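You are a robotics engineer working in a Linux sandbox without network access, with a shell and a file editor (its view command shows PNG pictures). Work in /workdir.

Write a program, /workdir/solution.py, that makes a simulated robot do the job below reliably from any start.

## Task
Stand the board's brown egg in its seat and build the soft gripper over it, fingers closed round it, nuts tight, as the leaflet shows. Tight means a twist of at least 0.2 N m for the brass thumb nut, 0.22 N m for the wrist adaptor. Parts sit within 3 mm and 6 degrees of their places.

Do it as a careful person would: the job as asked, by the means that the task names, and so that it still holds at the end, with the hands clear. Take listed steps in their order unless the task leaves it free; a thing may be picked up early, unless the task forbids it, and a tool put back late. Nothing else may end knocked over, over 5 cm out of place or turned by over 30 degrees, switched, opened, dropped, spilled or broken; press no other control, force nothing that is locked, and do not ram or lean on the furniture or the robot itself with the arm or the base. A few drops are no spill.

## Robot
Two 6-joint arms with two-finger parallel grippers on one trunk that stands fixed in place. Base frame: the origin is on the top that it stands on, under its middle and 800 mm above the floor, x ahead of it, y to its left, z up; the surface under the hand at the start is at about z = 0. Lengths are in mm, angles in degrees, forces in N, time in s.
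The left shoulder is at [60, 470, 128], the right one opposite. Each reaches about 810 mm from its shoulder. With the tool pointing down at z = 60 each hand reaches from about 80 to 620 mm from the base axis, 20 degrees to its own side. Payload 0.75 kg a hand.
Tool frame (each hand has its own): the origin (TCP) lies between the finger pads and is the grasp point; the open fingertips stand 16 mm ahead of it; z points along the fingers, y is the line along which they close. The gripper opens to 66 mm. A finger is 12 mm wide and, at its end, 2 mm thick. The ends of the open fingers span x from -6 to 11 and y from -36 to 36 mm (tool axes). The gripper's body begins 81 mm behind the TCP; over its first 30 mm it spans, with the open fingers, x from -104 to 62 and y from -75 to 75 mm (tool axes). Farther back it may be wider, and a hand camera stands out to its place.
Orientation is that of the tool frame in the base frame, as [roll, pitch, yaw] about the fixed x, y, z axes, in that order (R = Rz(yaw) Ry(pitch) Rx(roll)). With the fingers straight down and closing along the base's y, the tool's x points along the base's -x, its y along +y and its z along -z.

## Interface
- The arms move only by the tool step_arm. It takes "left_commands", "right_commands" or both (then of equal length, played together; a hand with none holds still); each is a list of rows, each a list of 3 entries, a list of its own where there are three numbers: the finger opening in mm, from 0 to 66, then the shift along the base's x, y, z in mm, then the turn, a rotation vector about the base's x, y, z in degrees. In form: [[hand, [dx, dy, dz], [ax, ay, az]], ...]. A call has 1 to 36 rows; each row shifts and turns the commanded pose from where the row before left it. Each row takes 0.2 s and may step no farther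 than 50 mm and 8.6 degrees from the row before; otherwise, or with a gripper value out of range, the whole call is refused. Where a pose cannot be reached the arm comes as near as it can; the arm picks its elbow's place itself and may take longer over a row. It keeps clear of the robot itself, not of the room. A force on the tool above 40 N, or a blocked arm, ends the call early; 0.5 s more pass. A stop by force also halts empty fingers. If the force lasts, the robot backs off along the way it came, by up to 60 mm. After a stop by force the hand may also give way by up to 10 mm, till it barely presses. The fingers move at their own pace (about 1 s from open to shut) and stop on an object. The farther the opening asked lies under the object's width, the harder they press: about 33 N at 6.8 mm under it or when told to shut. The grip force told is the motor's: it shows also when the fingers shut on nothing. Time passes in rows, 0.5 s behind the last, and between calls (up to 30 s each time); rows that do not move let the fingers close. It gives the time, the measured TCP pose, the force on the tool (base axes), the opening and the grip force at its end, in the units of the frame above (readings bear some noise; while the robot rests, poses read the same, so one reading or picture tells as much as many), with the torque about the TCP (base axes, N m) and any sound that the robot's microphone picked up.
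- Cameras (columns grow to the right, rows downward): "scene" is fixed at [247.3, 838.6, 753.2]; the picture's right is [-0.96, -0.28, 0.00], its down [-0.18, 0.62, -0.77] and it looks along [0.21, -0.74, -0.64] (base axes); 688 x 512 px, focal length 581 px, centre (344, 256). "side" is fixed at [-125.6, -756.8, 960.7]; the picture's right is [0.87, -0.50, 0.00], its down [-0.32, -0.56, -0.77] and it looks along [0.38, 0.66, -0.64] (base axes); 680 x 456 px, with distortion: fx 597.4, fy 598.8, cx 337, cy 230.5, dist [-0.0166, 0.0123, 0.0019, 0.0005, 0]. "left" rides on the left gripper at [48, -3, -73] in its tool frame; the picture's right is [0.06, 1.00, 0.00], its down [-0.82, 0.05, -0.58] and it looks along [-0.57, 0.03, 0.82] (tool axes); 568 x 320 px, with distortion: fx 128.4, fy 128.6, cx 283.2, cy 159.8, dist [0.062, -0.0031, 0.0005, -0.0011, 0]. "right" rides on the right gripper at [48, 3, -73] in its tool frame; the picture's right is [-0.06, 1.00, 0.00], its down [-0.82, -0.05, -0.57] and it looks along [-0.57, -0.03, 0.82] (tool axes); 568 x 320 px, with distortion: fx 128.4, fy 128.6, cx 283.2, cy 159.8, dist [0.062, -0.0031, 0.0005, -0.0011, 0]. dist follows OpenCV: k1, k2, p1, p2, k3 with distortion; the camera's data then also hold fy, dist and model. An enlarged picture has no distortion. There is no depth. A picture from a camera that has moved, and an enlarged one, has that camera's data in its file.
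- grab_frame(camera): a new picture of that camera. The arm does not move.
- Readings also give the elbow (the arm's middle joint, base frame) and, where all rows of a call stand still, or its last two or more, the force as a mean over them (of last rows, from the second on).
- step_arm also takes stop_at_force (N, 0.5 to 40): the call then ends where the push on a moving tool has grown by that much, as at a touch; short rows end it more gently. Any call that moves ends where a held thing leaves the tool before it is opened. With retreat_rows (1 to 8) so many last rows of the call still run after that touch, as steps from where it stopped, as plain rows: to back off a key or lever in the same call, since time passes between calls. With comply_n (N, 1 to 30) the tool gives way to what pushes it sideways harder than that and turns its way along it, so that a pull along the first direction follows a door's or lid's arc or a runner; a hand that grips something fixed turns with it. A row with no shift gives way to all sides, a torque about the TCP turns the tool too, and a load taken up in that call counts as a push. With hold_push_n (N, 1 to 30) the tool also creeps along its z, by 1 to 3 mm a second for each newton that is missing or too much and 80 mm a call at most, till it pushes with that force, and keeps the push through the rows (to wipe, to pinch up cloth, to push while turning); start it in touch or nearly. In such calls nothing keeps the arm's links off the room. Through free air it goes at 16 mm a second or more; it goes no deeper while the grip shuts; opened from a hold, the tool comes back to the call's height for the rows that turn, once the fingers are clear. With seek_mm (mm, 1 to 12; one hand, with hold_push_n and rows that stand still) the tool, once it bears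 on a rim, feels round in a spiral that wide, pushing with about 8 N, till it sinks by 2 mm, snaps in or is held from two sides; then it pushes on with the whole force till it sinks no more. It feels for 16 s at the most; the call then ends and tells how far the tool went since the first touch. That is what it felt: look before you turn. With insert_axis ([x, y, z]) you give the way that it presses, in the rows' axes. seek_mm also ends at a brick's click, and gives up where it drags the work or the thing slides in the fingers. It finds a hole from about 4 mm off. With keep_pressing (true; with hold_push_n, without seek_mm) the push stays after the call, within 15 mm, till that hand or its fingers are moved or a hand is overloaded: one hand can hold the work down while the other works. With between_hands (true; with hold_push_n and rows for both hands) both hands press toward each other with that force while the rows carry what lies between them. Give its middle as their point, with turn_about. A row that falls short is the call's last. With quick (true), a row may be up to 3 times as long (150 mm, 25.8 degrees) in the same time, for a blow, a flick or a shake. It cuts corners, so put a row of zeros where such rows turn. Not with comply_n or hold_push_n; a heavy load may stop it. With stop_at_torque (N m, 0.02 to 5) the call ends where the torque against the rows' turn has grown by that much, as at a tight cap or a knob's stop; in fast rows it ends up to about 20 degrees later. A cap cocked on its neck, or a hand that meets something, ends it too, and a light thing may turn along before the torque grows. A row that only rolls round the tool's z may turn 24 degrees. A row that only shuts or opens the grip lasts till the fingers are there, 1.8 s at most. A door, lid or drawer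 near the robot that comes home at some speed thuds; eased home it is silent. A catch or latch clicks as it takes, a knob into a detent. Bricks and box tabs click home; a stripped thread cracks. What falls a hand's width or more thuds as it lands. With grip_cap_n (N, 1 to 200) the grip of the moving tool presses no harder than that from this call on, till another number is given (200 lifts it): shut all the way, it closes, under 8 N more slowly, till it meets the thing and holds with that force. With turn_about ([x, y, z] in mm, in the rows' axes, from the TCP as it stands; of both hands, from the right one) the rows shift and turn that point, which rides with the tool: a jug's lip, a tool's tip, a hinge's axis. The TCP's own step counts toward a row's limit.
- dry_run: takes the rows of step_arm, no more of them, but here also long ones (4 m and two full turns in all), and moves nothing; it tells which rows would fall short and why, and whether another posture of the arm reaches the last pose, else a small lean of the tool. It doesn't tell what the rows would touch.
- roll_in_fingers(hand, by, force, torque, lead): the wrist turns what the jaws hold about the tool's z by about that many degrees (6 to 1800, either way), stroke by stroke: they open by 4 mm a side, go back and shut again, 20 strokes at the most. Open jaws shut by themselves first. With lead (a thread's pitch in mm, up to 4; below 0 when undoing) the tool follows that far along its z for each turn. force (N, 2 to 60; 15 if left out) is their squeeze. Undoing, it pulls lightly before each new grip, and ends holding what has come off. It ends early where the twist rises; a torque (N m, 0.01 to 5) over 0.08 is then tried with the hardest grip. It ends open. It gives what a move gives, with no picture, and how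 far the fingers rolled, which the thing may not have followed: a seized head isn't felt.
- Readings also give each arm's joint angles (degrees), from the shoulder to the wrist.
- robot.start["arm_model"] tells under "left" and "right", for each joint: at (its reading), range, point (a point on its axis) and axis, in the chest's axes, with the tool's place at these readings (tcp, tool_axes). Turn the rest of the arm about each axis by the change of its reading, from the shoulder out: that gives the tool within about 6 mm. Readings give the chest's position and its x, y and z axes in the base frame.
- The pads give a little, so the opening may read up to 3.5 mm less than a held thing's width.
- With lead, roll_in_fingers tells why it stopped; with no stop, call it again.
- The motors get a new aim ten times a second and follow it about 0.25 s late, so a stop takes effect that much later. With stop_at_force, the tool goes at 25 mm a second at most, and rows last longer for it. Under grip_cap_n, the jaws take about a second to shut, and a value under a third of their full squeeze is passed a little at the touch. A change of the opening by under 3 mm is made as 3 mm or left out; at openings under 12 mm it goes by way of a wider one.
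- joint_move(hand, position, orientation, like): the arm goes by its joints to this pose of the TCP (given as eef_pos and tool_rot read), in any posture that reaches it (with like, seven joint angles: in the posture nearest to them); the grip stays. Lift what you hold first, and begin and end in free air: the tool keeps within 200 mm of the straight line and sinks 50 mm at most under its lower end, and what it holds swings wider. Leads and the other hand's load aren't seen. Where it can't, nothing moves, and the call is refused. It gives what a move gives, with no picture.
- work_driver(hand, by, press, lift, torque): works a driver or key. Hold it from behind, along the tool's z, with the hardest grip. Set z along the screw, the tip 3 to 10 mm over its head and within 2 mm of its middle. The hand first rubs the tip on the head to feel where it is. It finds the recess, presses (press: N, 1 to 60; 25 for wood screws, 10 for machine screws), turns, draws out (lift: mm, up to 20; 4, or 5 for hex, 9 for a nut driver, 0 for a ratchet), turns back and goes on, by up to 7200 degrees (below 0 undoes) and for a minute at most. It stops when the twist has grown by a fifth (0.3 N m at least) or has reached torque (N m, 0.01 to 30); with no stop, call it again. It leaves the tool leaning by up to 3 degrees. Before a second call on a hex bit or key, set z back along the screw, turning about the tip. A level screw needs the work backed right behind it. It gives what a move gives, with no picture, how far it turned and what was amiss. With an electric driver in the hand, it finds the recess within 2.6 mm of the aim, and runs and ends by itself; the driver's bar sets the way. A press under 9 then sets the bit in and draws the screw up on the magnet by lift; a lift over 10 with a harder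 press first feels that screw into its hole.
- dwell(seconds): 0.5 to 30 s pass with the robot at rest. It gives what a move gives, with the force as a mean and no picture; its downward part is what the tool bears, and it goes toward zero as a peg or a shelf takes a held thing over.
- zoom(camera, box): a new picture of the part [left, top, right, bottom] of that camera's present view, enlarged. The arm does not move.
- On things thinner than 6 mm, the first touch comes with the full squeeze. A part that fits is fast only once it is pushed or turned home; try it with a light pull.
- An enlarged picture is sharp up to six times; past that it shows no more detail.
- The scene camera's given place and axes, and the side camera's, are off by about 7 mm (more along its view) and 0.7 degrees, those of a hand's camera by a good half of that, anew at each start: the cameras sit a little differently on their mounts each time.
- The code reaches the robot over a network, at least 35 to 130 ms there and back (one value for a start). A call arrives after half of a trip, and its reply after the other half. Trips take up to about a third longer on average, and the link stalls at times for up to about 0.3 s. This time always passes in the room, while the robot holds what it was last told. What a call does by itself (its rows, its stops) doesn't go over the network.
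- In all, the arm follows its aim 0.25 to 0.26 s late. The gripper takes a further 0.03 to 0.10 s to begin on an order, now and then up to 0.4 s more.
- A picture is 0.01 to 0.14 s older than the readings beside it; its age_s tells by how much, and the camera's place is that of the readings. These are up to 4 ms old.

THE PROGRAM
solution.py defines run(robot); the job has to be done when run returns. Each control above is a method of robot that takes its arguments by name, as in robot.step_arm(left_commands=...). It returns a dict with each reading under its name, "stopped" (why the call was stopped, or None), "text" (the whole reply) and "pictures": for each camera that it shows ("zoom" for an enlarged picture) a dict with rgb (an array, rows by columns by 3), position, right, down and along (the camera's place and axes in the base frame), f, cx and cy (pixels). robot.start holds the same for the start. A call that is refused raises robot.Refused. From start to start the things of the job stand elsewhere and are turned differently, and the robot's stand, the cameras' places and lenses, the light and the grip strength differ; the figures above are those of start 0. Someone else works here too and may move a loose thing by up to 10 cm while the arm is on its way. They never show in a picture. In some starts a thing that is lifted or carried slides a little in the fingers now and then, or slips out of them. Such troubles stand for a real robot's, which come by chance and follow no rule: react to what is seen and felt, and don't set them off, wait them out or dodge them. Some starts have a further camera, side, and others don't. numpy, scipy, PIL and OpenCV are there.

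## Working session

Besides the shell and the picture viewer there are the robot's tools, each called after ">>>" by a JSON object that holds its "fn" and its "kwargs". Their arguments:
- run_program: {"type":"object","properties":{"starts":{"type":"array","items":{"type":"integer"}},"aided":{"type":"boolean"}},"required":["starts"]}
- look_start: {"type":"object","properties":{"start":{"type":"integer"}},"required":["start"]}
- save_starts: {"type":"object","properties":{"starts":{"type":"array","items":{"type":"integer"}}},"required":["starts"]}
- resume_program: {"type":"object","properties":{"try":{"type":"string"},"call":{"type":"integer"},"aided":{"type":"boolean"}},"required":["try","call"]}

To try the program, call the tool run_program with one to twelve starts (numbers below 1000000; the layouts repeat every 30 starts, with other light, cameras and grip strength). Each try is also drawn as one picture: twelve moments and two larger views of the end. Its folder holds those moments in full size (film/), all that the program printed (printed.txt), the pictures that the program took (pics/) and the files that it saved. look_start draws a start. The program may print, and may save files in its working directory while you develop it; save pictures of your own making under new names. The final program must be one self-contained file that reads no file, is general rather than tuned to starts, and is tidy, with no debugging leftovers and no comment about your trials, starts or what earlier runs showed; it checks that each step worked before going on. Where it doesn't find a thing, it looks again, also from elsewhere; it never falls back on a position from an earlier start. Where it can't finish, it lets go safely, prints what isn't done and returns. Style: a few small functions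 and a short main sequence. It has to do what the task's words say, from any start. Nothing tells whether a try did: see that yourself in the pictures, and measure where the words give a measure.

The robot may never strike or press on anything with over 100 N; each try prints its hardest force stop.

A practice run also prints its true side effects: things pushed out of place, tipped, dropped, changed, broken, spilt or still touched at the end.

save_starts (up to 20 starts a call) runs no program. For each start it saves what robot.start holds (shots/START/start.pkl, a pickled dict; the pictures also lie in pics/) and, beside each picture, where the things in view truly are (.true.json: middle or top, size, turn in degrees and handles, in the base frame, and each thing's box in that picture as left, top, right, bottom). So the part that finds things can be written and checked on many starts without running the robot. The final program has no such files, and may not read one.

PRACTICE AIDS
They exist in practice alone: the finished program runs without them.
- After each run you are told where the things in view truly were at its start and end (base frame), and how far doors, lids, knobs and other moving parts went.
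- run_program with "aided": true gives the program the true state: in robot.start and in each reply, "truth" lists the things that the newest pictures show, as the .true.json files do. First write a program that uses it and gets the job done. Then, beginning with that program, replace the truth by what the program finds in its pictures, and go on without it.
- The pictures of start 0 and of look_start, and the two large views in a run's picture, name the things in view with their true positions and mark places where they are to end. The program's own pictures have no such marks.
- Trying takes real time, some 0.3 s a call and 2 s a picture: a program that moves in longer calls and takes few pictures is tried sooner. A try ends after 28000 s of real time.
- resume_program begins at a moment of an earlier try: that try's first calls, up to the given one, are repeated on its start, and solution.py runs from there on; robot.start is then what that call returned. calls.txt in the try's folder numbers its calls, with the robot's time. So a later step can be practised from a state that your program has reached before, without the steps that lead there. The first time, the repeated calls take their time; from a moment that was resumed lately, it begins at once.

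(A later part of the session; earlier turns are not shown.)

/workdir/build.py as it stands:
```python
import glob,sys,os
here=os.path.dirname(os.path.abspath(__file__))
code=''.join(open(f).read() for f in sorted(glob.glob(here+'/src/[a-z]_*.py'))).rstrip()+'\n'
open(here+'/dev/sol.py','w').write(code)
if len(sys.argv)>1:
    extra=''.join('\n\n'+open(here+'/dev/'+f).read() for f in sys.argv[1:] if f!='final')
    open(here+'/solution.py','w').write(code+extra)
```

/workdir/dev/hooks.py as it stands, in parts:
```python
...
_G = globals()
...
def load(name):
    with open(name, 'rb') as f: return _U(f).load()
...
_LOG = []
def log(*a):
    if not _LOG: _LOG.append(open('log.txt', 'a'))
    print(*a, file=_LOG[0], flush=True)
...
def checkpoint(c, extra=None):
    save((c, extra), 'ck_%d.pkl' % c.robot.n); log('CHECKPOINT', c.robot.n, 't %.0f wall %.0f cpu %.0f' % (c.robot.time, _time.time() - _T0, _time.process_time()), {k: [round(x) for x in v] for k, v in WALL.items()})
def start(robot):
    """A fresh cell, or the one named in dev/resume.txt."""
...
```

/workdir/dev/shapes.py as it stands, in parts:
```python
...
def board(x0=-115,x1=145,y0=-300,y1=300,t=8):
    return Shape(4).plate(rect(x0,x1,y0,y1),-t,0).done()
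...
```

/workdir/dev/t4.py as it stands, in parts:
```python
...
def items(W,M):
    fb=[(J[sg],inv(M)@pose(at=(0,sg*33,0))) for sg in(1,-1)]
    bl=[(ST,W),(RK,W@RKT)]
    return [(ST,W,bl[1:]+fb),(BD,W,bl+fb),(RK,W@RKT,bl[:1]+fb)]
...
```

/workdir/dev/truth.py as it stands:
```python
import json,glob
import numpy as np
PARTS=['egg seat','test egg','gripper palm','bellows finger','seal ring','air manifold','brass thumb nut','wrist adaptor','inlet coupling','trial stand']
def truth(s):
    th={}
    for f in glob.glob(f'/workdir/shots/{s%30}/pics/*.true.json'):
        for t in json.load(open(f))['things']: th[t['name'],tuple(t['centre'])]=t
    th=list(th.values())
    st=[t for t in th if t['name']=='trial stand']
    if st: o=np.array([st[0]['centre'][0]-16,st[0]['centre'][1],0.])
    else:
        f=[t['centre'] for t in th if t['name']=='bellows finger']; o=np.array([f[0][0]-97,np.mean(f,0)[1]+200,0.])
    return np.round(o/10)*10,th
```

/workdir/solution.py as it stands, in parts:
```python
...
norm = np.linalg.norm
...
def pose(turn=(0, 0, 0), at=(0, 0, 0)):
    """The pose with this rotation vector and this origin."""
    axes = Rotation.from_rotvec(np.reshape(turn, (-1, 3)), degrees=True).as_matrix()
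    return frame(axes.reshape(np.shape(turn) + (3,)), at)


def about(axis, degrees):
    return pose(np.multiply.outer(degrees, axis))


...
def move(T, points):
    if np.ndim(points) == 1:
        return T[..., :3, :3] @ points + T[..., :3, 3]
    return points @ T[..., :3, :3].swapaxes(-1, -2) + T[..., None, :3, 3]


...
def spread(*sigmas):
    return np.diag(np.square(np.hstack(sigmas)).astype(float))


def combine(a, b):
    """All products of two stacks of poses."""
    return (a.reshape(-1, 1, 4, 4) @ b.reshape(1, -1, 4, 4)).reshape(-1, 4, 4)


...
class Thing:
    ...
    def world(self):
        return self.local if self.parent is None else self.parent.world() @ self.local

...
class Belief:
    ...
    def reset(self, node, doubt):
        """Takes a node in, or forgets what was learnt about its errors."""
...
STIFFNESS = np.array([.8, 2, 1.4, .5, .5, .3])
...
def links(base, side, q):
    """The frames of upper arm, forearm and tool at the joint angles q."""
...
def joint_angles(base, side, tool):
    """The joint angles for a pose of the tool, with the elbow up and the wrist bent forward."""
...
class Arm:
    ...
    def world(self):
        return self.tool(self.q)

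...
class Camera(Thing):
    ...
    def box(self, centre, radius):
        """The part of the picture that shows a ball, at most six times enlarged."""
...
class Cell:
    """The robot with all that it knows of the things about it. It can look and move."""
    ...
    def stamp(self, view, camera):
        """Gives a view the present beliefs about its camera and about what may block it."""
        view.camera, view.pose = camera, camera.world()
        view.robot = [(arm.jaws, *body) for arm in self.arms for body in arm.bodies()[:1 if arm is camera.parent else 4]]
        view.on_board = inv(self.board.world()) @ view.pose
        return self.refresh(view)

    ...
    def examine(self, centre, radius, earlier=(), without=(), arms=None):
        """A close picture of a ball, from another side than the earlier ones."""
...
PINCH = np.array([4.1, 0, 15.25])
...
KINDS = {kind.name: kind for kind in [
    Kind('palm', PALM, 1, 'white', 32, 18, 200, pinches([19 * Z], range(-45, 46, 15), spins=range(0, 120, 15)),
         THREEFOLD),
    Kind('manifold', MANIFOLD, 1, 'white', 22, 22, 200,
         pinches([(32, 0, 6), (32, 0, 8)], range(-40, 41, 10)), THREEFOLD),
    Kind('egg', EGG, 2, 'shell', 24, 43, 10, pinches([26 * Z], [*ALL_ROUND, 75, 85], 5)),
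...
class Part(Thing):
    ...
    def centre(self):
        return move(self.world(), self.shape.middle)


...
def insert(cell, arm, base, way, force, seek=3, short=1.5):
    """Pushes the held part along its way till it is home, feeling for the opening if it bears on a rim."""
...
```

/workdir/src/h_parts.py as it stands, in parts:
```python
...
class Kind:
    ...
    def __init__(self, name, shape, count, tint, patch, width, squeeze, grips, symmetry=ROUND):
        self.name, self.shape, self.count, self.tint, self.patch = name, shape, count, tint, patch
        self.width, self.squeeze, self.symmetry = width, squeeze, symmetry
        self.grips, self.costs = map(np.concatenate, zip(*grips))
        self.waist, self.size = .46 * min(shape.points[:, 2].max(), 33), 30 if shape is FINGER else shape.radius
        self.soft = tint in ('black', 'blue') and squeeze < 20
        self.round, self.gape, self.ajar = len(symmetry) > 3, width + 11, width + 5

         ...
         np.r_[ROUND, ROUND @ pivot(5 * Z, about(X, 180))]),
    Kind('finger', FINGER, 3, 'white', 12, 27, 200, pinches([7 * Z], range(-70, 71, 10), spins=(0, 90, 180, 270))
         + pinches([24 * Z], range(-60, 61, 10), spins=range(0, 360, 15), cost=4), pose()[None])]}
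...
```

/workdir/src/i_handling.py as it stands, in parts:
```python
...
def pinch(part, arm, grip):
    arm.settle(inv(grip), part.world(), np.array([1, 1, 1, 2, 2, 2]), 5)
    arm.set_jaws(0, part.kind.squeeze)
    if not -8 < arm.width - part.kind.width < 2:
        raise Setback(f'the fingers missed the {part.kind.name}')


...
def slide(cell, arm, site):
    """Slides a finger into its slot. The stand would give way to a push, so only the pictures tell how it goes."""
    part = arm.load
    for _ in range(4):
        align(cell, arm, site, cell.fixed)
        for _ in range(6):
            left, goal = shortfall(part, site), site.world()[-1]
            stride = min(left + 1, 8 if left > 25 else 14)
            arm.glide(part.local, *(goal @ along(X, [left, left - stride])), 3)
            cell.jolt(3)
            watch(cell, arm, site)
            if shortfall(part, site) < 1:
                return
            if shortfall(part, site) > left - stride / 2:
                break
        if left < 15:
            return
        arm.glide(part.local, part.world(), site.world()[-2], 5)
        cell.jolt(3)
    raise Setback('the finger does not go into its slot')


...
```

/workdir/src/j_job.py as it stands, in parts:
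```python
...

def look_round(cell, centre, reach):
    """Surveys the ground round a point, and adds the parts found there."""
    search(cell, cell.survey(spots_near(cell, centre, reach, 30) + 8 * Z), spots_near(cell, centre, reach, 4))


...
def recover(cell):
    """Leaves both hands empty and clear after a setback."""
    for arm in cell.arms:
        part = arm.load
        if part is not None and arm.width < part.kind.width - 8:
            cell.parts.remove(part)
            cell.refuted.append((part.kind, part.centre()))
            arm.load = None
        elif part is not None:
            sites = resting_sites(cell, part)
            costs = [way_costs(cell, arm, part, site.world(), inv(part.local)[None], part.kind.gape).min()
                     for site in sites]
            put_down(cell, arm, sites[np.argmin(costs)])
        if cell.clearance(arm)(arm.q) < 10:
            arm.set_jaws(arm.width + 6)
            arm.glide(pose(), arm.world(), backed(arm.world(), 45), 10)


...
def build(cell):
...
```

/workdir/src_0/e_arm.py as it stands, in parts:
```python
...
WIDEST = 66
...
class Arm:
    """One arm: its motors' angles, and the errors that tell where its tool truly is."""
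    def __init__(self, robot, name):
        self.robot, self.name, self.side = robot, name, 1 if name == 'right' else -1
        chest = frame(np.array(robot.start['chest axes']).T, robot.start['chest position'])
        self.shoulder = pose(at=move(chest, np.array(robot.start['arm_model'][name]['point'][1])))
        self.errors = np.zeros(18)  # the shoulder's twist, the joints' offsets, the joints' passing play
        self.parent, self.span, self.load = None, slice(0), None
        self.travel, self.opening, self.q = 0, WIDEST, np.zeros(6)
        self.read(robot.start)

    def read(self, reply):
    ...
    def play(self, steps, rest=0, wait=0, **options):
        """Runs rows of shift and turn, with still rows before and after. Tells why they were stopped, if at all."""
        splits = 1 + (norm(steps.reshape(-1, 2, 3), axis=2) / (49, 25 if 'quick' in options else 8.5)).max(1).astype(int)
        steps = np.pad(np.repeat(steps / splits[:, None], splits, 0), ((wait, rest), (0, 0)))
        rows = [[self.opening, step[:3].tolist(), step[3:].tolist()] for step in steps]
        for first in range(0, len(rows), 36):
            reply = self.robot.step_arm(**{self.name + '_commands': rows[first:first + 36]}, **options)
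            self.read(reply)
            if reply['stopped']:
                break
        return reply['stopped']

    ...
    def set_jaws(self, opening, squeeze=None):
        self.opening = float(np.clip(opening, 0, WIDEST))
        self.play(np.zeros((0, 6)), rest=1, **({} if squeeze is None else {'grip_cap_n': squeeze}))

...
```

```bash
cd /workdir; python3 - <<'E'
p='src/h_parts.py'; s=open(p).read()
s=s.replace("self.width, self.squeeze, self.symmetry = width, squeeze, symmetry","(self.least, self.width), self.squeeze, self.symmetry = np.broadcast_to(width, 2), squeeze, symmetry")
s=s.replace("len(symmetry) > 3, width + 11, width + 5","len(symmetry) > 3, self.width + 11, self.width + 5")
s=s.replace("'white', 12, 27, 200","'white', 12, (8, 27), 200")
open(p,'w').write(s)
p='src/i_handling.py'; s=open(p).read()
s=s.replace("if not -8 < arm.width - part.kind.width < 2:","arm.grasp = arm.width\n    if not part.kind.least - 6 < arm.width < part.kind.width + 2:")
open(p,'w').write(s)
p='src/e_arm.py'; s=open(p).read()
s=s.replace("self.travel, self.opening, self.q = 0, WIDEST, np.zeros(6)","self.travel, self.opening, self.grasp, self.q = 0, WIDEST, 0, np.zeros(6)")
open(p,'w').write(s)
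p='src/j_job.py'; s=open(p).read()
s=s.replace("arm.width < part.kind.width - 8","arm.width < min(arm.grasp - 4, part.kind.least - 6)")
s=s.replace("for _ in range(6):\n        try:","for _ in range(TRIES):\n        try:")
s=s.replace("def look_round(","TRIES = 6\n\n\ndef look_round(",1)
open(p,'w').write(s)
E
cat > dev/r_job.py <<'E'
VERBOSE = 1; TRIES = 3; SKIP = ('nut',); LIMIT = 1150
class TimeUp(BaseException): pass
_print = print
def print(*a): log('PRINT', _G['_ROBOT'].n, *a)
_fit2 = fit
def fit(cell, name, base, *a, **k):
    if base is None: return
    try: return _fit2(cell, name, base, *a, **k)
    except Setback as e:
        log('FAILED', e)
        if name == 'palm': raise
_play = Arm.play
def _limited(s, *a, **k):
    if s.robot.time > _G.setdefault('T0', s.robot.time) + LIMIT: raise TimeUp
    r = _play(s, *a, **k)
    if r and 'seek_mm' not in k and 'stop_at_torque' not in k: log('   STOP', s.robot.n, r[:200])
    return r
Arm.play = _limited
def run(robot):
    try:
        c, _ = start(robot); build(c)
    except TimeUp: log('TIME UP')
    except Setback as e: log('ENDED', e)
    checkpoint(CELL)
E
python3 build.py hooks.py r_job.py; python3 -m pyflakes solution.py 2>/dev/null | head; python3 -c "import ast;ast.parse(open('solution.py').read())"
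```

```text
(no output)
```

>>> {"fn": "run_program", "kwargs": {"starts": [0,1,2,8,13,6]}}

```text
start 0: the program crashed; ended at 65 s after 36 calls; force stops 0; side effects: none; picture: runs/040_start0/film.png
truly, at the start (base frame, mm): egg seat middle [219.0, 205.0, 18.0], turned 95.0 degrees; test egg middle [342.0, 362.0, 51.0], turned 94.0 degrees; gripper palm middle [490.0, 352.0, 52.0], turned -42.0 degrees; bellows finger middle [457.0, -44.0, 109.0], turned 0.0 degrees; seal ring middle [518.0, -156.0, 21.0], turned 102.0 degrees; bellows finger middle [457.0, -100.0, 109.0], turned 0.0 degrees; seal ring middle [413.0, -22.0, 28.0], turned 82.0 degrees; bellows finger middle [457.0, -156.0, 109.0], turned 0.0 degrees; seal ring middle [282.0, 184.0, 28.0], turned -9.0 degrees; air manifold middle [280.0, -65.0, 29.0], turned -90.0 degrees; brass thumb nut middle [347.0, 276.0, 30.0], turned -73.0 degrees; brass thumb nut middle [295.0, 284.0, 30.0], turned -174.0 degrees; brass thumb nut middle [263.0, 66.0, 30.0], turned -74.0 degrees; wrist adaptor middle [302.0, -194.0, 45.0], turned -32.0 degrees; inlet coupling middle [195.0, 256.0, 7.0], turned 111.0 degrees; trial stand middle [376.0, 100.0, 110.0], turned -90.0 degrees
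truly, at the end (base frame, mm): egg seat middle [219.0, 205.0, 18.0], turned 95.0 degrees; test egg middle [342.0, 362.0, 51.0], turned 94.0 degrees; gripper palm middle [490.0, 352.0, 52.0], turned -42.0 degrees; bellows finger middle [457.0, -44.0, 109.0], turned 0.0 degrees; seal ring middle [518.0, -156.0, 21.0], turned 102.0 degrees; bellows finger middle [457.0, -100.0, 109.0], turned 0.0 degrees; seal ring middle [413.0, -22.0, 28.0], turned 82.0 degrees; bellows finger middle [457.0, -156.0, 109.0], turned 0.0 degrees; seal ring middle [282.0, 184.0, 28.0], turned -9.0 degrees; air manifold middle [280.0, -65.0, 29.0], turned -90.0 degrees; brass thumb nut middle [347.0, 276.0, 30.0], turned -73.0 degrees; brass thumb nut middle [295.0, 284.0, 30.0], turned -174.0 degrees; brass thumb nut middle [263.0, 66.0, 30.0], turned -74.0 degrees; wrist adaptor middle [302.0, -194.0, 45.0], turned -32.0 degrees; inlet coupling middle [195.0, 256.0, 7.0], turned 111.0 degrees; left soft finger tip middle [305.0, -654.0, 108.0], turned to -0.0 degrees (shut 0.0, open 40.0)
truly, parts that move: left soft finger lower link turns from 0 (shut) to 40 (open) degrees: -0.1 at the start, -0.1 to -0.1 on the way, -0.1 at the end; left soft finger tip turns from 0 (shut) to 40 (open) degrees: -0 at the start, -0 to -0 on the way, -0 at the end
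Traceback (most recent call last):
  File "solution.py", line 2133, in run
    c, _ = start(robot); build(c)
           ~~~~~^^^^^^^
  File "solution.py", line 2023, in start
    c = _G['CELL'] = Cell(robot); begin(c); checkpoint(c); return c, None
                                  ~~~~~^^^
  File "solution.py", line 1805, in begin
    look_round(cell, cell.board.world()[:3, 3], 400)
    ~~~~~~~~~~^^^^^^^^^^^^^^^^^^^^^^^^^^^^^^^^^^^^^^
  File "solution.py", line 2005, in g
    log(name, *part, 'calls %d-%d t %.0f cpu %.1f' % (n, r.n, r.time, _time.process_time() - t), show(out, *a) if show else '')
    ~~~^^^^^^^^^^^^^^^^^^^^^^^^^^^^^^^^^^^^^^^^^^^^^^^^^^^^^^^^^^^^^^^^^^^^^^^^^^^^^^^^^^^^^^^^^^^^^^^^^^^^^^^^^^^^^^^^^^^^^^^^
  File "solution.py", line 1960, in log
    print(*a, file=_LOG[0], flush=True)
    ~~~~~^^^^^^^^^^^^^^^^^^^^^^^^^^^^^^
TypeError: print() got an unexpected keyword argument 'file'

start 1: the program crashed; ended at 60 s after 34 calls; force stops 0; side effects: none; picture: runs/040_start1/film.png
truly, at the start (base frame, mm): egg seat middle [217.0, 31.0, 18.0], turned 91.0 degrees; test egg middle [73.0, 232.0, 20.0], turned -135.0 degrees; gripper palm middle [501.0, 202.0, 52.0], turned 166.0 degrees; bellows finger middle [456.0, -144.0, 109.0], turned 0.0 degrees; seal ring middle [340.0, 204.0, 28.0], turned 77.0 degrees; bellows finger middle [456.0, -200.0, 109.0], turned 0.0 degrees; seal ring middle [397.0, -149.0, 28.0], turned -166.0 degrees; bellows finger middle [456.0, -256.0, 109.0], turned 0.0 degrees; seal ring middle [502.0, -144.0, 28.0], turned 51.0 degrees; air manifold middle [376.0, -286.0, 29.0], turned 49.0 degrees; brass thumb nut middle [347.0, 260.0, 30.0], turned -90.0 degrees; brass thumb nut middle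 [478.0, 90.0, 30.0], turned -5.0 degrees; brass thumb nut middle [269.0, 113.0, 30.0], turned 53.0 degrees; wrist adaptor middle [253.0, -336.0, 21.0], turned 0.0 degrees; inlet coupling middle [332.0, 101.0, 30.0], turned 3.0 degrees; trial stand middle [376.0, 0.0, 110.0], turned -90.0 degrees
truly, at the end (base frame, mm): egg seat middle [217.0, 31.0, 18.0], turned 91.0 degrees; test egg middle [73.0, 232.0, 20.0], turned -135.0 degrees; gripper palm middle [501.0, 202.0, 52.0], turned 166.0 degrees; bellows finger middle [456.0, -144.0, 109.0], turned 0.0 degrees; seal ring middle [340.0, 204.0, 28.0], turned 77.0 degrees; bellows finger middle [456.0, -200.0, 109.0], turned 0.0 degrees; seal ring middle [397.0, -149.0, 28.0], turned -166.0 degrees; bellows finger middle [456.0, -256.0, 109.0], turned 0.0 degrees; seal ring middle [502.0, -144.0, 28.0], turned 51.0 degrees; air manifold middle [376.0, -286.0, 29.0], turned 49.0 degrees; brass thumb nut middle [347.0, 260.0, 30.0], turned -90.0 degrees; brass thumb nut middle [478.0, 90.0, 30.0], turned -5.0 degrees; brass thumb nut middle [269.0, 113.0, 30.0], turned 53.0 degrees; wrist adaptor middle [253.0, -336.0, 21.0], turned 0.0 degrees; inlet coupling middle [332.0, 101.0, 30.0], turned 3.0 degrees; brown mushroom middle [432.0, -480.0, 24.0], turned -85.0 degrees
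Traceback (most recent call last):
  File "solution.py", line 2133, in run
    c, _ = start(robot); build(c)
           ~~~~~^^^^^^^
  File "solution.py", line 2023, in start
    c = _G['CELL'] = Cell(robot); begin(c); checkpoint(c); return c, None
                                  ~~~~~^^^
  File "solution.py", line 1805, in begin
    look_round(cell, cell.board.world()[:3, 3], 400)
    ~~~~~~~~~~^^^^^^^^^^^^^^^^^^^^^^^^^^^^^^^^^^^^^^
  File "solution.py", line 2005, in g
    log(name, *part, 'calls %d-%d t %.0f cpu %.1f' % (n, r.n, r.time, _time.process_time() - t), show(out, *a) if show else '')
    ~~~^^^^^^^^^^^^^^^^^^^^^^^^^^^^^^^^^^^^^^^^^^^^^^^^^^^^^^^^^^^^^^^^^^^^^^^^^^^^^^^^^^^^^^^^^^^^^^^^^^^^^^^^^^^^^^^^^^^^^^^^
  File "solution.py", line 1960, in log
    print(*a, file=_LOG[0], flush=True)
    ~~~~~^^^^^^^^^^^^^^^^^^^^^^^^^^^^^^
TypeError: print() got an unexpected keyword argument 'file'

start 2: the program crashed; ended at 55 s after 36 calls; force stops 0; side effects: none; picture: runs/040_start2/film.png
truly, at the start (base frame, mm): egg seat middle [343.0, 213.0, 37.0], turned 69.0 degrees; test egg middle [280.0, 208.0, 53.0], turned -90.0 degrees; gripper palm middle [483.0, 190.0, 52.0], turned 140.0 degrees; bellows finger middle [457.0, -194.0, 109.0], turned 0.0 degrees; seal ring middle [514.0, -186.0, 23.0], turned -37.0 degrees; bellows finger middle [457.0, -250.0, 109.0], turned 0.0 degrees; seal ring middle [397.0, -331.0, 28.0], turned -132.0 degrees; bellows finger middle [457.0, -306.0, 109.0], turned 0.0 degrees; seal ring middle [349.0, -184.0, 28.0], turned 4.0 degrees; air manifold middle [259.0, -206.0, 29.0], turned -90.0 degrees; brass thumb nut middle [275.0, -21.0, 30.0], turned 77.0 degrees; brass thumb nut middle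 [343.0, 150.0, 30.0], turned -90.0 degrees; brass thumb nut middle [267.0, 72.0, 30.0], turned 37.0 degrees; wrist adaptor middle [315.0, -340.0, 45.0], turned 14.0 degrees; inlet coupling middle [349.0, 56.0, 30.0], turned 166.0 degrees; trial stand middle [376.0, -50.0, 110.0], turned -90.0 degrees
truly, at the end (base frame, mm): egg seat middle [343.0, 213.0, 37.0], turned 69.0 degrees; test egg middle [280.0, 208.0, 53.0], turned -90.0 degrees; gripper palm middle [483.0, 190.0, 52.0], turned 140.0 degrees; bellows finger middle [457.0, -194.0, 109.0], turned 0.0 degrees; seal ring middle [514.0, -186.0, 23.0], turned -37.0 degrees; bellows finger middle [457.0, -250.0, 109.0], turned 0.0 degrees; seal ring middle [397.0, -331.0, 28.0], turned -132.0 degrees; bellows finger middle [457.0, -306.0, 109.0], turned 0.0 degrees; seal ring middle [349.0, -184.0, 28.0], turned 4.0 degrees; air manifold middle [259.0, -206.0, 29.0], turned -90.0 degrees; brass thumb nut middle [275.0, -21.0, 30.0], turned 77.0 degrees; brass thumb nut middle [343.0, 150.0, 30.0], turned -90.0 degrees; brass thumb nut middle [267.0, 72.0, 30.0], turned 37.0 degrees; wrist adaptor middle [315.0, -340.0, 45.0], turned 14.0 degrees; inlet coupling middle [349.0, 56.0, 30.0], turned 166.0 degrees; small brown mushroom middle [328.0, 548.0, 20.0], turned 109.0 degrees
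Traceback (most recent call last):
  File "solution.py", line 2133, in run
    c, _ = start(robot); build(c)
           ~~~~~^^^^^^^
  File "solution.py", line 2023, in start
    c = _G['CELL'] = Cell(robot); begin(c); checkpoint(c); return c, None
                                  ~~~~~^^^
  File "solution.py", line 1805, in begin
    look_round(cell, cell.board.world()[:3, 3], 400)
    ~~~~~~~~~~^^^^^^^^^^^^^^^^^^^^^^^^^^^^^^^^^^^^^^
  File "solution.py", line 2005, in g
    log(name, *part, 'calls %d-%d t %.0f cpu %.1f' % (n, r.n, r.time, _time.process_time() - t), show(out, *a) if show else '')
    ~~~^^^^^^^^^^^^^^^^^^^^^^^^^^^^^^^^^^^^^^^^^^^^^^^^^^^^^^^^^^^^^^^^^^^^^^^^^^^^^^^^^^^^^^^^^^^^^^^^^^^^^^^^^^^^^^^^^^^^^^^^
  File "solution.py", line 1960, in log
    print(*a, file=_LOG[0], flush=True)
    ~~~~~^^^^^^^^^^^^^^^^^^^^^^^^^^^^^^
TypeError: print() got an unexpected keyword argument 'file'

start 8: the program crashed; ended at 60 s after 39 calls; force stops 0; side effects: none; picture: runs/040_start8/film.png
truly, at the start (base frame, mm): egg seat middle [439.0, 91.0, 37.0], turned -111.0 degrees; test egg middle [282.0, 318.0, 51.0], turned -35.0 degrees; gripper palm middle [398.0, 250.0, 52.0], turned -90.0 degrees; bellows finger middle [407.0, -94.0, 109.0], turned 0.0 degrees; seal ring middle [464.0, -138.0, 19.0], turned 145.0 degrees; bellows finger middle [407.0, -150.0, 109.0], turned 0.0 degrees; seal ring middle [423.0, 20.0, 28.0], turned -77.0 degrees; bellows finger middle [407.0, -206.0, 109.0], turned 0.0 degrees; seal ring middle [366.0, -151.0, 28.0], turned 17.0 degrees; air manifold middle [230.0, -115.0, 29.0], turned -90.0 degrees; brass thumb nut middle [391.0, 365.0, 27.0], turned 4.0 degrees; brass thumb nut middle [200.0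, -24.0, 30.0], turned 14.0 degrees; brass thumb nut middle [451.0, -40.0, 30.0], turned 6.0 degrees; wrist adaptor middle [314.0, -139.0, 45.0], turned 178.0 degrees; inlet coupling middle [129.0, 162.0, 7.0], turned -60.0 degrees; trial stand middle [326.0, 50.0, 110.0], turned -90.0 degrees
truly, at the end (base frame, mm): egg seat middle [439.0, 91.0, 37.0], turned -111.0 degrees; test egg middle [282.0, 318.0, 51.0], turned -35.0 degrees; gripper palm middle [398.0, 250.0, 52.0], turned -90.0 degrees; bellows finger middle [407.0, -94.0, 109.0], turned 0.0 degrees; seal ring middle [464.0, -138.0, 19.0], turned 145.0 degrees; bellows finger middle [407.0, -150.0, 109.0], turned 0.0 degrees; seal ring middle [423.0, 20.0, 28.0], turned -77.0 degrees; bellows finger middle [407.0, -206.0, 109.0], turned 0.0 degrees; seal ring middle [366.0, -151.0, 28.0], turned 17.0 degrees; air manifold middle [230.0, -115.0, 29.0], turned -90.0 degrees; brass thumb nut middle [391.0, 365.0, 27.0], turned 4.0 degrees; brass thumb nut middle [200.0, -24.0, 30.0], turned 14.0 degrees; brass thumb nut middle [451.0, -40.0, 30.0], turned 6.0 degrees; wrist adaptor middle [314.0, -139.0, 45.0], turned 178.0 degrees; inlet coupling middle [129.0, 162.0, 7.0], turned -60.0 degrees; brown mushroom middle [400.0, -405.0, 24.0], turned -90.0 degrees
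truly, parts that move: left soft finger tip turns from 0 (shut) to 40 (open) degrees: -0 at the start, -0 to -0 on the way, -0 at the end
Traceback (most recent call last):
  File "solution.py", line 2133, in run
    c, _ = start(robot); build(c)
           ~~~~~^^^^^^^
  File "solution.py", line 2023, in start
    c = _G['CELL'] = Cell(robot); begin(c); checkpoint(c); return c, None
                                  ~~~~~^^^
  File "solution.py", line 1805, in begin
    look_round(cell, cell.board.world()[:3, 3], 400)
    ~~~~~~~~~~^^^^^^^^^^^^^^^^^^^^^^^^^^^^^^^^^^^^^^
  File "solution.py", line 2005, in g
    log(name, *part, 'calls %d-%d t %.0f cpu %.1f' % (n, r.n, r.time, _time.process_time() - t), show(out, *a) if show else '')
    ~~~^^^^^^^^^^^^^^^^^^^^^^^^^^^^^^^^^^^^^^^^^^^^^^^^^^^^^^^^^^^^^^^^^^^^^^^^^^^^^^^^^^^^^^^^^^^^^^^^^^^^^^^^^^^^^^^^^^^^^^^^
  File "solution.py", line 1960, in log
    print(*a, file=_LOG[0], flush=True)
    ~~~~~^^^^^^^^^^^^^^^^^^^^^^^^^^^^^^
TypeError: print() got an unexpected keyword argument 'file'

start 13: the program crashed; ended at 53 s after 35 calls; force stops 0; side effects: none; picture: runs/040_start13/film.png
truly, at the start (base frame, mm): egg seat middle [254.0, 108.0, 37.0], turned -78.0 degrees; test egg middle [204.0, 427.0, 20.0], turned -49.0 degrees; gripper palm middle [496.0, 506.0, 52.0], turned -103.0 degrees; bellows finger middle [457.0, 106.0, 109.0], turned 0.0 degrees; seal ring middle [192.0, 325.0, 5.0], turned 79.0 degrees; bellows finger middle [457.0, 50.0, 109.0], turned 0.0 degrees; seal ring middle [305.0, 117.0, 28.0], turned -177.0 degrees; bellows finger middle [457.0, -6.0, 109.0], turned 0.0 degrees; seal ring middle [490.0, -64.0, 11.0], turned 114.0 degrees; air manifold middle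 [397.0, -7.0, 29.0], turned 94.0 degrees; brass thumb nut middle [306.0, 448.0, 30.0], turned 107.0 degrees; brass thumb nut middle [339.0, 384.0, 30.0], turned 124.0 degrees; brass thumb nut middle [273.0, 247.0, 30.0], turned 83.0 degrees; wrist adaptor middle [215.0, -29.0, 21.0], turned 86.0 degrees; inlet coupling middle [366.0, 561.0, 21.0], turned 75.0 degrees; trial stand middle [376.0, 250.0, 110.0], turned -90.0 degrees
truly, at the end (base frame, mm): egg seat middle [254.0, 108.0, 37.0], turned -78.0 degrees; test egg middle [204.0, 427.0, 20.0], turned -49.0 degrees; gripper palm middle [496.0, 506.0, 52.0], turned -103.0 degrees; bellows finger middle [457.0, 106.0, 109.0], turned 0.0 degrees; seal ring middle [192.0, 325.0, 5.0], turned 79.0 degrees; bellows finger middle [457.0, 50.0, 109.0], turned 0.0 degrees; seal ring middle [305.0, 117.0, 28.0], turned -177.0 degrees; bellows finger middle [457.0, -6.0, 109.0], turned 0.0 degrees; seal ring middle [490.0, -64.0, 11.0], turned 114.0 degrees; air manifold middle [397.0, -7.0, 29.0], turned 94.0 degrees; brass thumb nut middle [306.0, 448.0, 30.0], turned 107.0 degrees; brass thumb nut middle [339.0, 384.0, 30.0], turned 124.0 degrees; brass thumb nut middle [273.0, 247.0, 30.0], turned 83.0 degrees; wrist adaptor middle [215.0, -29.0, 21.0], turned 86.0 degrees; inlet coupling middle [366.0, 561.0, 21.0], turned 75.0 degrees; left soft finger tip middle [305.0, -504.0, 108.0], turned to -0.0 degrees (shut 0.0, open 40.0)
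truly, parts that move: left soft finger tip turns from 0 (shut) to 40 (open) degrees: -0 at the start, -0 to -0 on the way, -0 at the end
Traceback (most recent call last):
  File "solution.py", line 2133, in run
    c, _ = start(robot); build(c)
           ~~~~~^^^^^^^
  File "solution.py", line 2023, in start
    c = _G['CELL'] = Cell(robot); begin(c); checkpoint(c); return c, None
                                  ~~~~~^^^
  File "solution.py", line 1805, in begin
    look_round(cell, cell.board.world()[:3, 3], 400)
    ~~~~~~~~~~^^^^^^^^^^^^^^^^^^^^^^^^^^^^^^^^^^^^^^
  File "solution.py", line 2005, in g
    log(name, *part, 'calls %d-%d t %.0f cpu %.1f' % (n, r.n, r.time, _time.process_time() - t), show(out, *a) if show else '')
    ~~~^^^^^^^^^^^^^^^^^^^^^^^^^^^^^^^^^^^^^^^^^^^^^^^^^^^^^^^^^^^^^^^^^^^^^^^^^^^^^^^^^^^^^^^^^^^^^^^^^^^^^^^^^^^^^^^^^^^^^^^^
  File "solution.py", line 1960, in log
    print(*a, file=_LOG[0], flush=True)
    ~~~~~^^^^^^^^^^^^^^^^^^^^^^^^^^^^^^
TypeError: print() got an unexpected keyword argument 'file'

start 6: the program crashed; ended at 55 s after 37 calls; force stops 0; side effects: none; picture: runs/040_start6/film.png
truly, at the start (base frame, mm): egg seat middle [253.0, 105.0, 37.0], turned -151.0 degrees; test egg middle [299.0, 216.0, 51.0], turned -108.0 degrees; gripper palm middle [468.0, 254.0, 52.0], turned 93.0 degrees; bellows finger middle [457.0, -94.0, 109.0], turned 0.0 degrees; seal ring middle [502.0, -163.0, 28.0], turned -45.0 degrees; bellows finger middle [457.0, -150.0, 109.0], turned 0.0 degrees; seal ring middle [327.0, -61.0, 28.0], turned -150.0 degrees; bellows finger middle [457.0, -206.0, 109.0], turned 0.0 degrees; seal ring middle [519.0, 28.0, 21.0], turned -90.0 degrees; air manifold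 middle [227.0, -86.0, 21.0], turned -116.0 degrees; brass thumb nut middle [359.0, 182.0, 30.0], turned -44.0 degrees; brass thumb nut middle [355.0, 263.0, 30.0], turned -68.0 degrees; brass thumb nut middle [391.0, -85.0, 30.0], turned -168.0 degrees; wrist adaptor middle [353.0, -234.0, 45.0], turned -75.0 degrees; inlet coupling middle [424.0, 360.0, 26.0], turned 60.0 degrees; trial stand middle [376.0, 50.0, 110.0], turned -90.0 degrees
truly, at the end (base frame, mm): egg seat middle [253.0, 105.0, 37.0], turned -151.0 degrees; test egg middle [299.0, 216.0, 51.0], turned -108.0 degrees; gripper palm middle [468.0, 254.0, 52.0], turned 93.0 degrees; bellows finger middle [457.0, -94.0, 109.0], turned 0.0 degrees; seal ring middle [502.0, -163.0, 28.0], turned -45.0 degrees; bellows finger middle [457.0, -150.0, 109.0], turned 0.0 degrees; bellows finger middle [457.0, -206.0, 109.0], turned 0.0 degrees; seal ring middle [519.0, 28.0, 21.0], turned -90.0 degrees; air manifold middle [227.0, -86.0, 21.0], turned -116.0 degrees; brass thumb nut middle [359.0, 182.0, 30.0], turned -44.0 degrees; brass thumb nut middle [355.0, 263.0, 30.0], turned -68.0 degrees; brass thumb nut middle [391.0, -85.0, 30.0], turned -168.0 degrees; wrist adaptor middle [353.0, -234.0, 45.0], turned -75.0 degrees; inlet coupling middle [424.0, 360.0, 26.0], turned 60.0 degrees; large foam sheet middle [449.0, 98.0, 7.0], turned -90.0 degrees; trial stand middle [376.0, 50.0, 110.0], turned -90.0 degrees
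truly, parts that move: left soft finger tip turns from 0 (shut) to 40 (open) degrees: -0 at the start, -0 to -0 on the way, -0 at the end
Traceback (most recent call last):
  File "solution.py", line 2133, in run
    c, _ = start(robot); build(c)
           ~~~~~^^^^^^^
  File "solution.py", line 2023, in start
    c = _G['CELL'] = Cell(robot); begin(c); checkpoint(c); return c, None
                                  ~~~~~^^^
  File "solution.py", line 1805, in begin
    look_round(cell, cell.board.world()[:3, 3], 400)
    ~~~~~~~~~~^^^^^^^^^^^^^^^^^^^^^^^^^^^^^^^^^^^^^^
  File "solution.py", line 2005, in g
    log(name, *part, 'calls %d-%d t %.0f cpu %.1f' % (n, r.n, r.time, _time.process_time() - t), show(out, *a) if show else '')
    ~~~^^^^^^^^^^^^^^^^^^^^^^^^^^^^^^^^^^^^^^^^^^^^^^^^^^^^^^^^^^^^^^^^^^^^^^^^^^^^^^^^^^^^^^^^^^^^^^^^^^^^^^^^^^^^^^^^^^^^^^^^
  File "solution.py", line 1960, in log
    print(*a, file=_LOG[0], flush=True)
    ~~~~~^^^^^^^^^^^^^^^^^^^^^^^^^^^^^^
TypeError: print() got an unexpected keyword argument 'file'
```

```bash
cd /workdir; for d in runs/040*; do echo "== $d"; grep -E "^(FIT|PRINT|FAILED|ENDED|TIME|   STOP)" $d/log.txt | cut -c1-150 | tr '\n' ';'; echo; grep CHECKPOINT $d/log.txt | tail -1; done
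```

```text
== runs/040_start0

== runs/040_start1

== runs/040_start13

== runs/040_start2

== runs/040_start6

== runs/040_start8
```

```bash
cd /workdir; python3 - <<'E'
p='dev/hooks.py'; s=open(p).read()
s=s.replace("    print(*a, file=_LOG[0], flush=True)","    _LOG[0].write(' '.join(map(str, a)) + '\\n'); _LOG[0].flush()")
open(p,'w').write(s)
p='dev/r_job.py'; s=open(p).read()
s=s.replace("    checkpoint(CELL)","    except Exception:\n        import traceback; log('CRASH', traceback.format_exc())\n    checkpoint(CELL)")
open(p,'w').write(s)
E
cat > dev/mock.py <<'E'
"""python3 mock.py START : runs /workdir/solution.py's logic against a perfect robot, with vision stubbed."""
import sys, os, pickle, json
st = int(sys.argv[1]); os.makedirs('/tmp/mock%d' % st, exist_ok=True); os.chdir('/tmp/mock%d' % st)
if os.path.exists('log.txt'): os.remove('log.txt')
sys.path.insert(0, '/workdir/dev')
exec(open('/workdir/solution.py').read())
from truth import truth
class Mock:
    class Refused(Exception): pass
    def __init__(s):
        s.start = pickle.load(open('/workdir/shots/%d/start.pkl' % (st % 30), 'rb')); s.r = {k: v for k, v in s.start.items() if k != 'pictures'}; s.turned = 0; s.cmd = {}
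    def sag(s, arm, q):
        _, fore, tool = links(arm.shoulder, arm.side, q + .01 * np.eye(7, 6, -1)); h = .05 * fore[..., 2, 3] + .145 * move(tool, -96 * Z)[..., 2]
        return (h[1:] - h[0]) / .01 / STIFFNESS
    def step_arm(s, **k):
        name = 'left' if 'left_commands' in k else 'right'; rows = k[name + '_commands']; arm = [a for a in CELL.arms if a.name == name][0]
        assert 1 <= len(rows) <= 36; json.dumps(k)
        lim = 3 if k.get('quick') else 1
        T = s.cmd.setdefault(name, links(arm.shoulder, arm.side, arm.q + s.sag(arm, arm.q))[2]); r = s.r = dict(s.r, stopped=None, text='')
        for o, d, a in rows:
            assert 0 <= o <= 66 and norm(d) <= 50 * lim and norm(a) <= 8.6 * lim, (o, d, a)
            T[:3, 3] += d; T[:3, :3] = pose(a)[:3, :3] @ T[:3, :3]
            if 'stop_at_torque' in k: s.turned += norm(a)
        r['time'] += .2 * len(rows) + .6; r[name + '_wrist_torque'] = [0, 0, .4 * (s.turned > 2200)]; r[name + '_wrist_force'] = [0, 0, 0]
        if 'stop_at_torque' in k and s.turned > 2200: r['stopped'] = 'torque'
        if 'hold_push_n' in k and arm.load is not None:
            ax = np.array(k['insert_axis']); T[:3, 3] += ax * ((GOAL - arm.load.world())[:3, 3] @ ax); s.turned = 0
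        q = joint_angles(arm.shoulder, arm.side, T); P = links(arm.shoulder, arm.side, q - s.sag(arm, q))[2]
        if o < 1:
            near = arm.load or min(CELL.parts, key=lambda p: norm(p.centre() - move(arm.world(), PINCH))); o = near.kind.width - 1
        r[name + '_grip_width'] = o; r[name + '_eef_pos'] = P[:3, 3]; r[name + '_tool_rot'] = Rotation.from_matrix(P[:3, :3]).as_euler('xyz', degrees=True)
        return r
    def zoom(s, **k): s.r = dict(s.r, time=s.r['time'] + .3); return s.r
def snap(s, camera, centre=None, radius=None):
    if centre is not None: camera.box(centre, radius)
    s.robot.zoom(); import copy
    return s.stamp(copy.copy(camera.first), camera)
Cell.snap = snap; Cell.observe = lambda *a: True; Cell.sample_board = lambda *a: None
FRICTION = FRICTION * 1e-3
NAMES = {'egg seat': 'seat', 'test egg': 'egg', 'gripper palm': 'palm', 'seal ring': 'ring', 'air manifold': 'manifold', 'brass thumb nut': 'nut', 'wrist adaptor': 'adaptor', 'inlet coupling': 'coupling'}
o, things = truth(st)
def find_station(s):
    s.board.local = pose(at=o + 23 * Z)
    for t in (s.board, s.stand, s.station): s.belief.reset(t, spread(1, 1, 1, .1, .1, .1))
Cell.find_station = find_station
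def true_pose(kind, t):
    size, c = np.array(t['size'], float), np.array(t['centre'], float); best = None
    turns = combine(about(Z, [t['turn'], t['turn'] + 90]), about(Y, [0, 90])) if kind.round else about(Z, [t['turn']])
    for R in turns:
        pts = move(about(Z, -t['turn']) @ R, kind.shape.points); miss = norm(np.ptp(pts, axis=0) - size) + .3 * (R[2, 2] < .5)
        if best is None or miss < best[0]: best = miss, pose(at=c - move(about(Z, t['turn']), (pts.min(0) + pts.max(0)) / 2)) @ R
    return best[1]
def search(cell, views, spots):
    if len(cell.parts) > 3: return
    for t in things:
        if t['name'] in NAMES:
            kind = KINDS[NAMES[t['name']]]; Part(cell, kind, true_pose(kind, t))
def confirm(cell, part):
    views = []
    for _ in range(2): views.append(cell.examine(part.centre(), part.kind.shape.radius + 18, views, [part]))
    part.sure = True
SKIP = sys.argv[2].split(',') if len(sys.argv) > 2 else (); LIMIT = 9999; TRIES = 2
def save(*a): pass
run(Mock())
E
python3 build.py hooks.py r_job.py; cd dev; export OMP_NUM_THREADS=1; python3 -c "
from truth import truth
print(truth(0)[1][0])"; time python3 mock.py 0; grep -vE "^    |^   send" /tmp/mock0/log.txt | cut -c1-170 | tail -50
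```

```text
{'name': 'egg seat', 'centre': [219.0, 205.0, 18.0], 'size': [36.0, 36.0, 28.0], 'yaw': 95.0, 'tilt': 83, 'foot_top_z': [-7.0, 43.0], 'box': [302, 30, 326, 55]}
CRASH Traceback (most recent call last):
  File "<string>", line 2133, in run
  File "<string>", line 2023, in start
  File "<string>", line 1805, in begin
  File "<string>", line 2000, in g
  File "<string>", line 1795, in look_round
  File "/workdir/dev/mock.py", line 57, in search
  File "/workdir/dev/mock.py", line 48, in true_pose
KeyError: 'turn'

CHECKPOINT 36 t 64 wall 2 cpu 3 {'step_arm': [16, 0, 55], 'zoom': [20, 0, 6]}
real	0m2.905s
user	0m2.662s
sys	0m0.183s
```

```bash
cd /workdir/dev; export OMP_NUM_THREADS=1; python3 - <<'E'
s=open('mock.py').read()
a=s.index('def true_pose'); b=s.index('def search')
s=s[:a]+'''def true_pose(kind, t):
    return about(Z, t['yaw'])[:3, :3], t
def true_pose(kind, t):
    tilt = t.get('tilt', 0)
    R = about(Z, t['yaw']) @ about(Y, tilt)
    pts = kind.shape.points
    return pose(at=np.array(t['centre'], float)) @ R @ pose(at=-(pts.min(0) + pts.max(0)) / 2)
'''+s[b:]
open('mock.py','w').write(s)
E
time python3 mock.py 0; grep -vE "^    |^   send" /tmp/mock0/log.txt | cut -c1-170 | tail -50
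```

```text
look_round calls 2-36 t 64 cpu 2.4 seat [-141.  105.   -5.] tilt 83; egg [-18. 262.  28.] tilt 0; palm [120.3 260.7   6. ] tilt 0; ring [ 158. -256.   -2.] tilt 90; ring 
CHECKPOINT 36 t 64 wall 2 cpu 3 {'step_arm': [16, 0, 55], 'zoom': [20, 0, 6]}
FIT seat 1
confirm seat calls 36-42 t 72 cpu 0.3 [-141.  105.   -5.] tilt 83
easiest calls 42-42 t 72 cpu 0.2 seat [-141.  105.   -5.] tilt 83 left theta 70 tilt 32 rest None
CRASH Traceback (most recent call last):
  File "<string>", line 2133, in run
  File "<string>", line 1887, in build
  File "<string>", line 2120, in fit
  File "<string>", line 2068, in fit
  File "<string>", line 1869, in fit
  File "<string>", line 1644, in fetch
  File "<string>", line 1550, in lift
  File "<string>", line 2000, in g
  File "<string>", line 1537, in pick
  File "<string>", line 1517, in approach
  File "<string>", line 1140, in go
  File "<string>", line 1972, in _spied_send
  File "<string>", line 856, in send
  File "<string>", line 849, in follow
  File "<string>", line 2127, in _limited
  File "<string>", line 838, in play
  File "<string>", line 1967, in call
  File "/workdir/dev/mock.py", line 17, in step_arm
TypeError: Object of type int64 is not JSON serializable

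CHECKPOINT 42 t 72 wall 3 cpu 3 {'step_arm': [18, 0, 62], 'zoom': [24, 0, 7]}
real	0m3.564s
user	0m3.282s
sys	0m0.183s
```

```bash
cd /workdir; export OMP_NUM_THREADS=1; sed -i 's/rows = \[\[self.opening, step/rows = [[float(self.opening), step/; s/self.opening = float(np.clip(opening, 0, WIDEST))/self.opening = min(opening, WIDEST)/' src/e_arm.py; python3 build.py hooks.py r_job.py; cd dev; time python3 mock.py 0; grep -vE "^    |^   send|^(CHECK|pick|bring|release|insert|inspect|confirm)" /tmp/mock0/log.txt | cut -c1-170 | tail -50
```

```text
FIT egg 1
easiest calls 137-137 t 164 cpu 4.0 egg [-18. 262.  28.] tilt 0 left theta 30 tilt 30 rest [ 85.   91.5  21.5 -69.3  69.3  69.3]
put_down calls 153-170 t 200 cpu 0.2 
easiest calls 176-176 t 207 cpu 0.2 egg [ 85.1 119.8  21.8] tilt 90 left theta 75 tilt 15 rest None
nestle calls 206-212 t 247 cpu 0.0 
FIT palm 1
easiest calls 226-226 t 260 cpu 0.1 palm [120.3 260.7   6. ] tilt 0 left theta 15 tilt 15 rest None
FIT nut 1
easiest calls 273-273 t 298 cpu 0.9 nut [-13. 176.   7.] tilt 0 left theta 20 tilt 20 rest None
easiest calls 279-279 t 305 cpu 0.3 nut [-13. 176.   7.] tilt 0 left theta 20 tilt 20 rest None
screw nut calls 324-410 t 494 cpu 0.6 
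FIT nut 2
easiest calls 412-412 t 494 cpu 0.7 nut [-65. 184.   7.] tilt 0 left theta 10 tilt 10 rest None
easiest calls 418-418 t 501 cpu 0.4 nut [-65. 184.   7.] tilt 0 left theta 10 tilt 10 rest None
screw nut calls 463-534 t 681 cpu 0.5 
FIT nut 3
easiest calls 542-542 t 688 cpu 0.4 nut [-97. -34.   7.] tilt 0 left theta 20 tilt 20 rest None
screw nut calls 587-660 t 872 cpu 0.5 
FIT finger 1
easiest calls 662-662 t 872 cpu 1.7 finger [ 100. -256.  130.] tilt 0 right theta 0 tilt 0 rest [  92.8 -256.   122.     0.     0.   180. ]
easiest calls 662-662 t 872 cpu 0.6 finger [ 100. -256.  130.] tilt 0 right theta 0 tilt 0 rest [  92.8 -256.   122.     0.     0.   180. ]
put_down calls 683-701 t 914 cpu 0.2 
easiest calls 701-701 t 914 cpu 0.2 finger [  92.7 -256.2  130. ] tilt 0 right theta 40 tilt 40 rest None
slide calls 729-751 t 952 cpu 0.2 
FIT finger 2
easiest calls 759-759 t 957 cpu 0.4 finger [ 100. -144.  130.] tilt 0 left theta 40 tilt 40 rest None
easiest calls 759-759 t 957 cpu 0.2 finger [ 100. -144.  130.] tilt 0 left theta 40 tilt 40 rest None
slide calls 788-809 t 1000 cpu 0.2 
FIT finger 3
easiest calls 817-817 t 1005 cpu 0.2 finger [ 100. -200.  130.] tilt 0 right theta 40 tilt 40 rest None
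slide calls 846-867 t 1045 cpu 0.2 
FIT ring 1
easiest calls 875-875 t 1050 cpu 1.4 ring [-78.  84.   5.] tilt 0 left theta 20 tilt 20 rest None
easiest calls 882-882 t 1063 cpu 0.5 ring [-78.  84.   5.] tilt 0 left theta 20 tilt 20 rest None
FIT ring 2
easiest calls 930-930 t 1111 cpu 0.8 ring [  53. -122.    5.] tilt 0 right theta 50 tilt 50 rest None
easiest calls 937-937 t 1129 cpu 0.4 ring [  53. -122.    5.] tilt 0 right theta 50 tilt 50 rest None
FIT ring 3
easiest calls 991-991 SETBACK no hand gets at the ring
PRINT 991 Once more: no hand gets at the ring.
easiest calls 991-991 SETBACK no hand gets at the ring
PRINT 991 Once more: no hand gets at the ring.
FAILED the ring is not fitted
FIT manifold 1
easiest calls 997-997 t 1184 cpu 0.1 manifold [ -80.  -154.8    6. ] tilt 0 left theta 10 tilt 10 rest None
FIT adaptor 1
easiest calls 1052-1052 t 1239 cpu 0.3 adaptor [ -58.  -294.    15.5] tilt 0 left theta 40 tilt 40 rest None
screw adaptor calls 1097-1169 t 1424 cpu 0.5 
FIT coupling 1
easiest calls 1177-1177 t 1433 cpu 0.2 coupling [-166.8  160.7  -15.8] tilt 88 left theta 80 tilt 8 rest None
real	0m56.241s
user	0m55.024s
sys	0m0.541s
```

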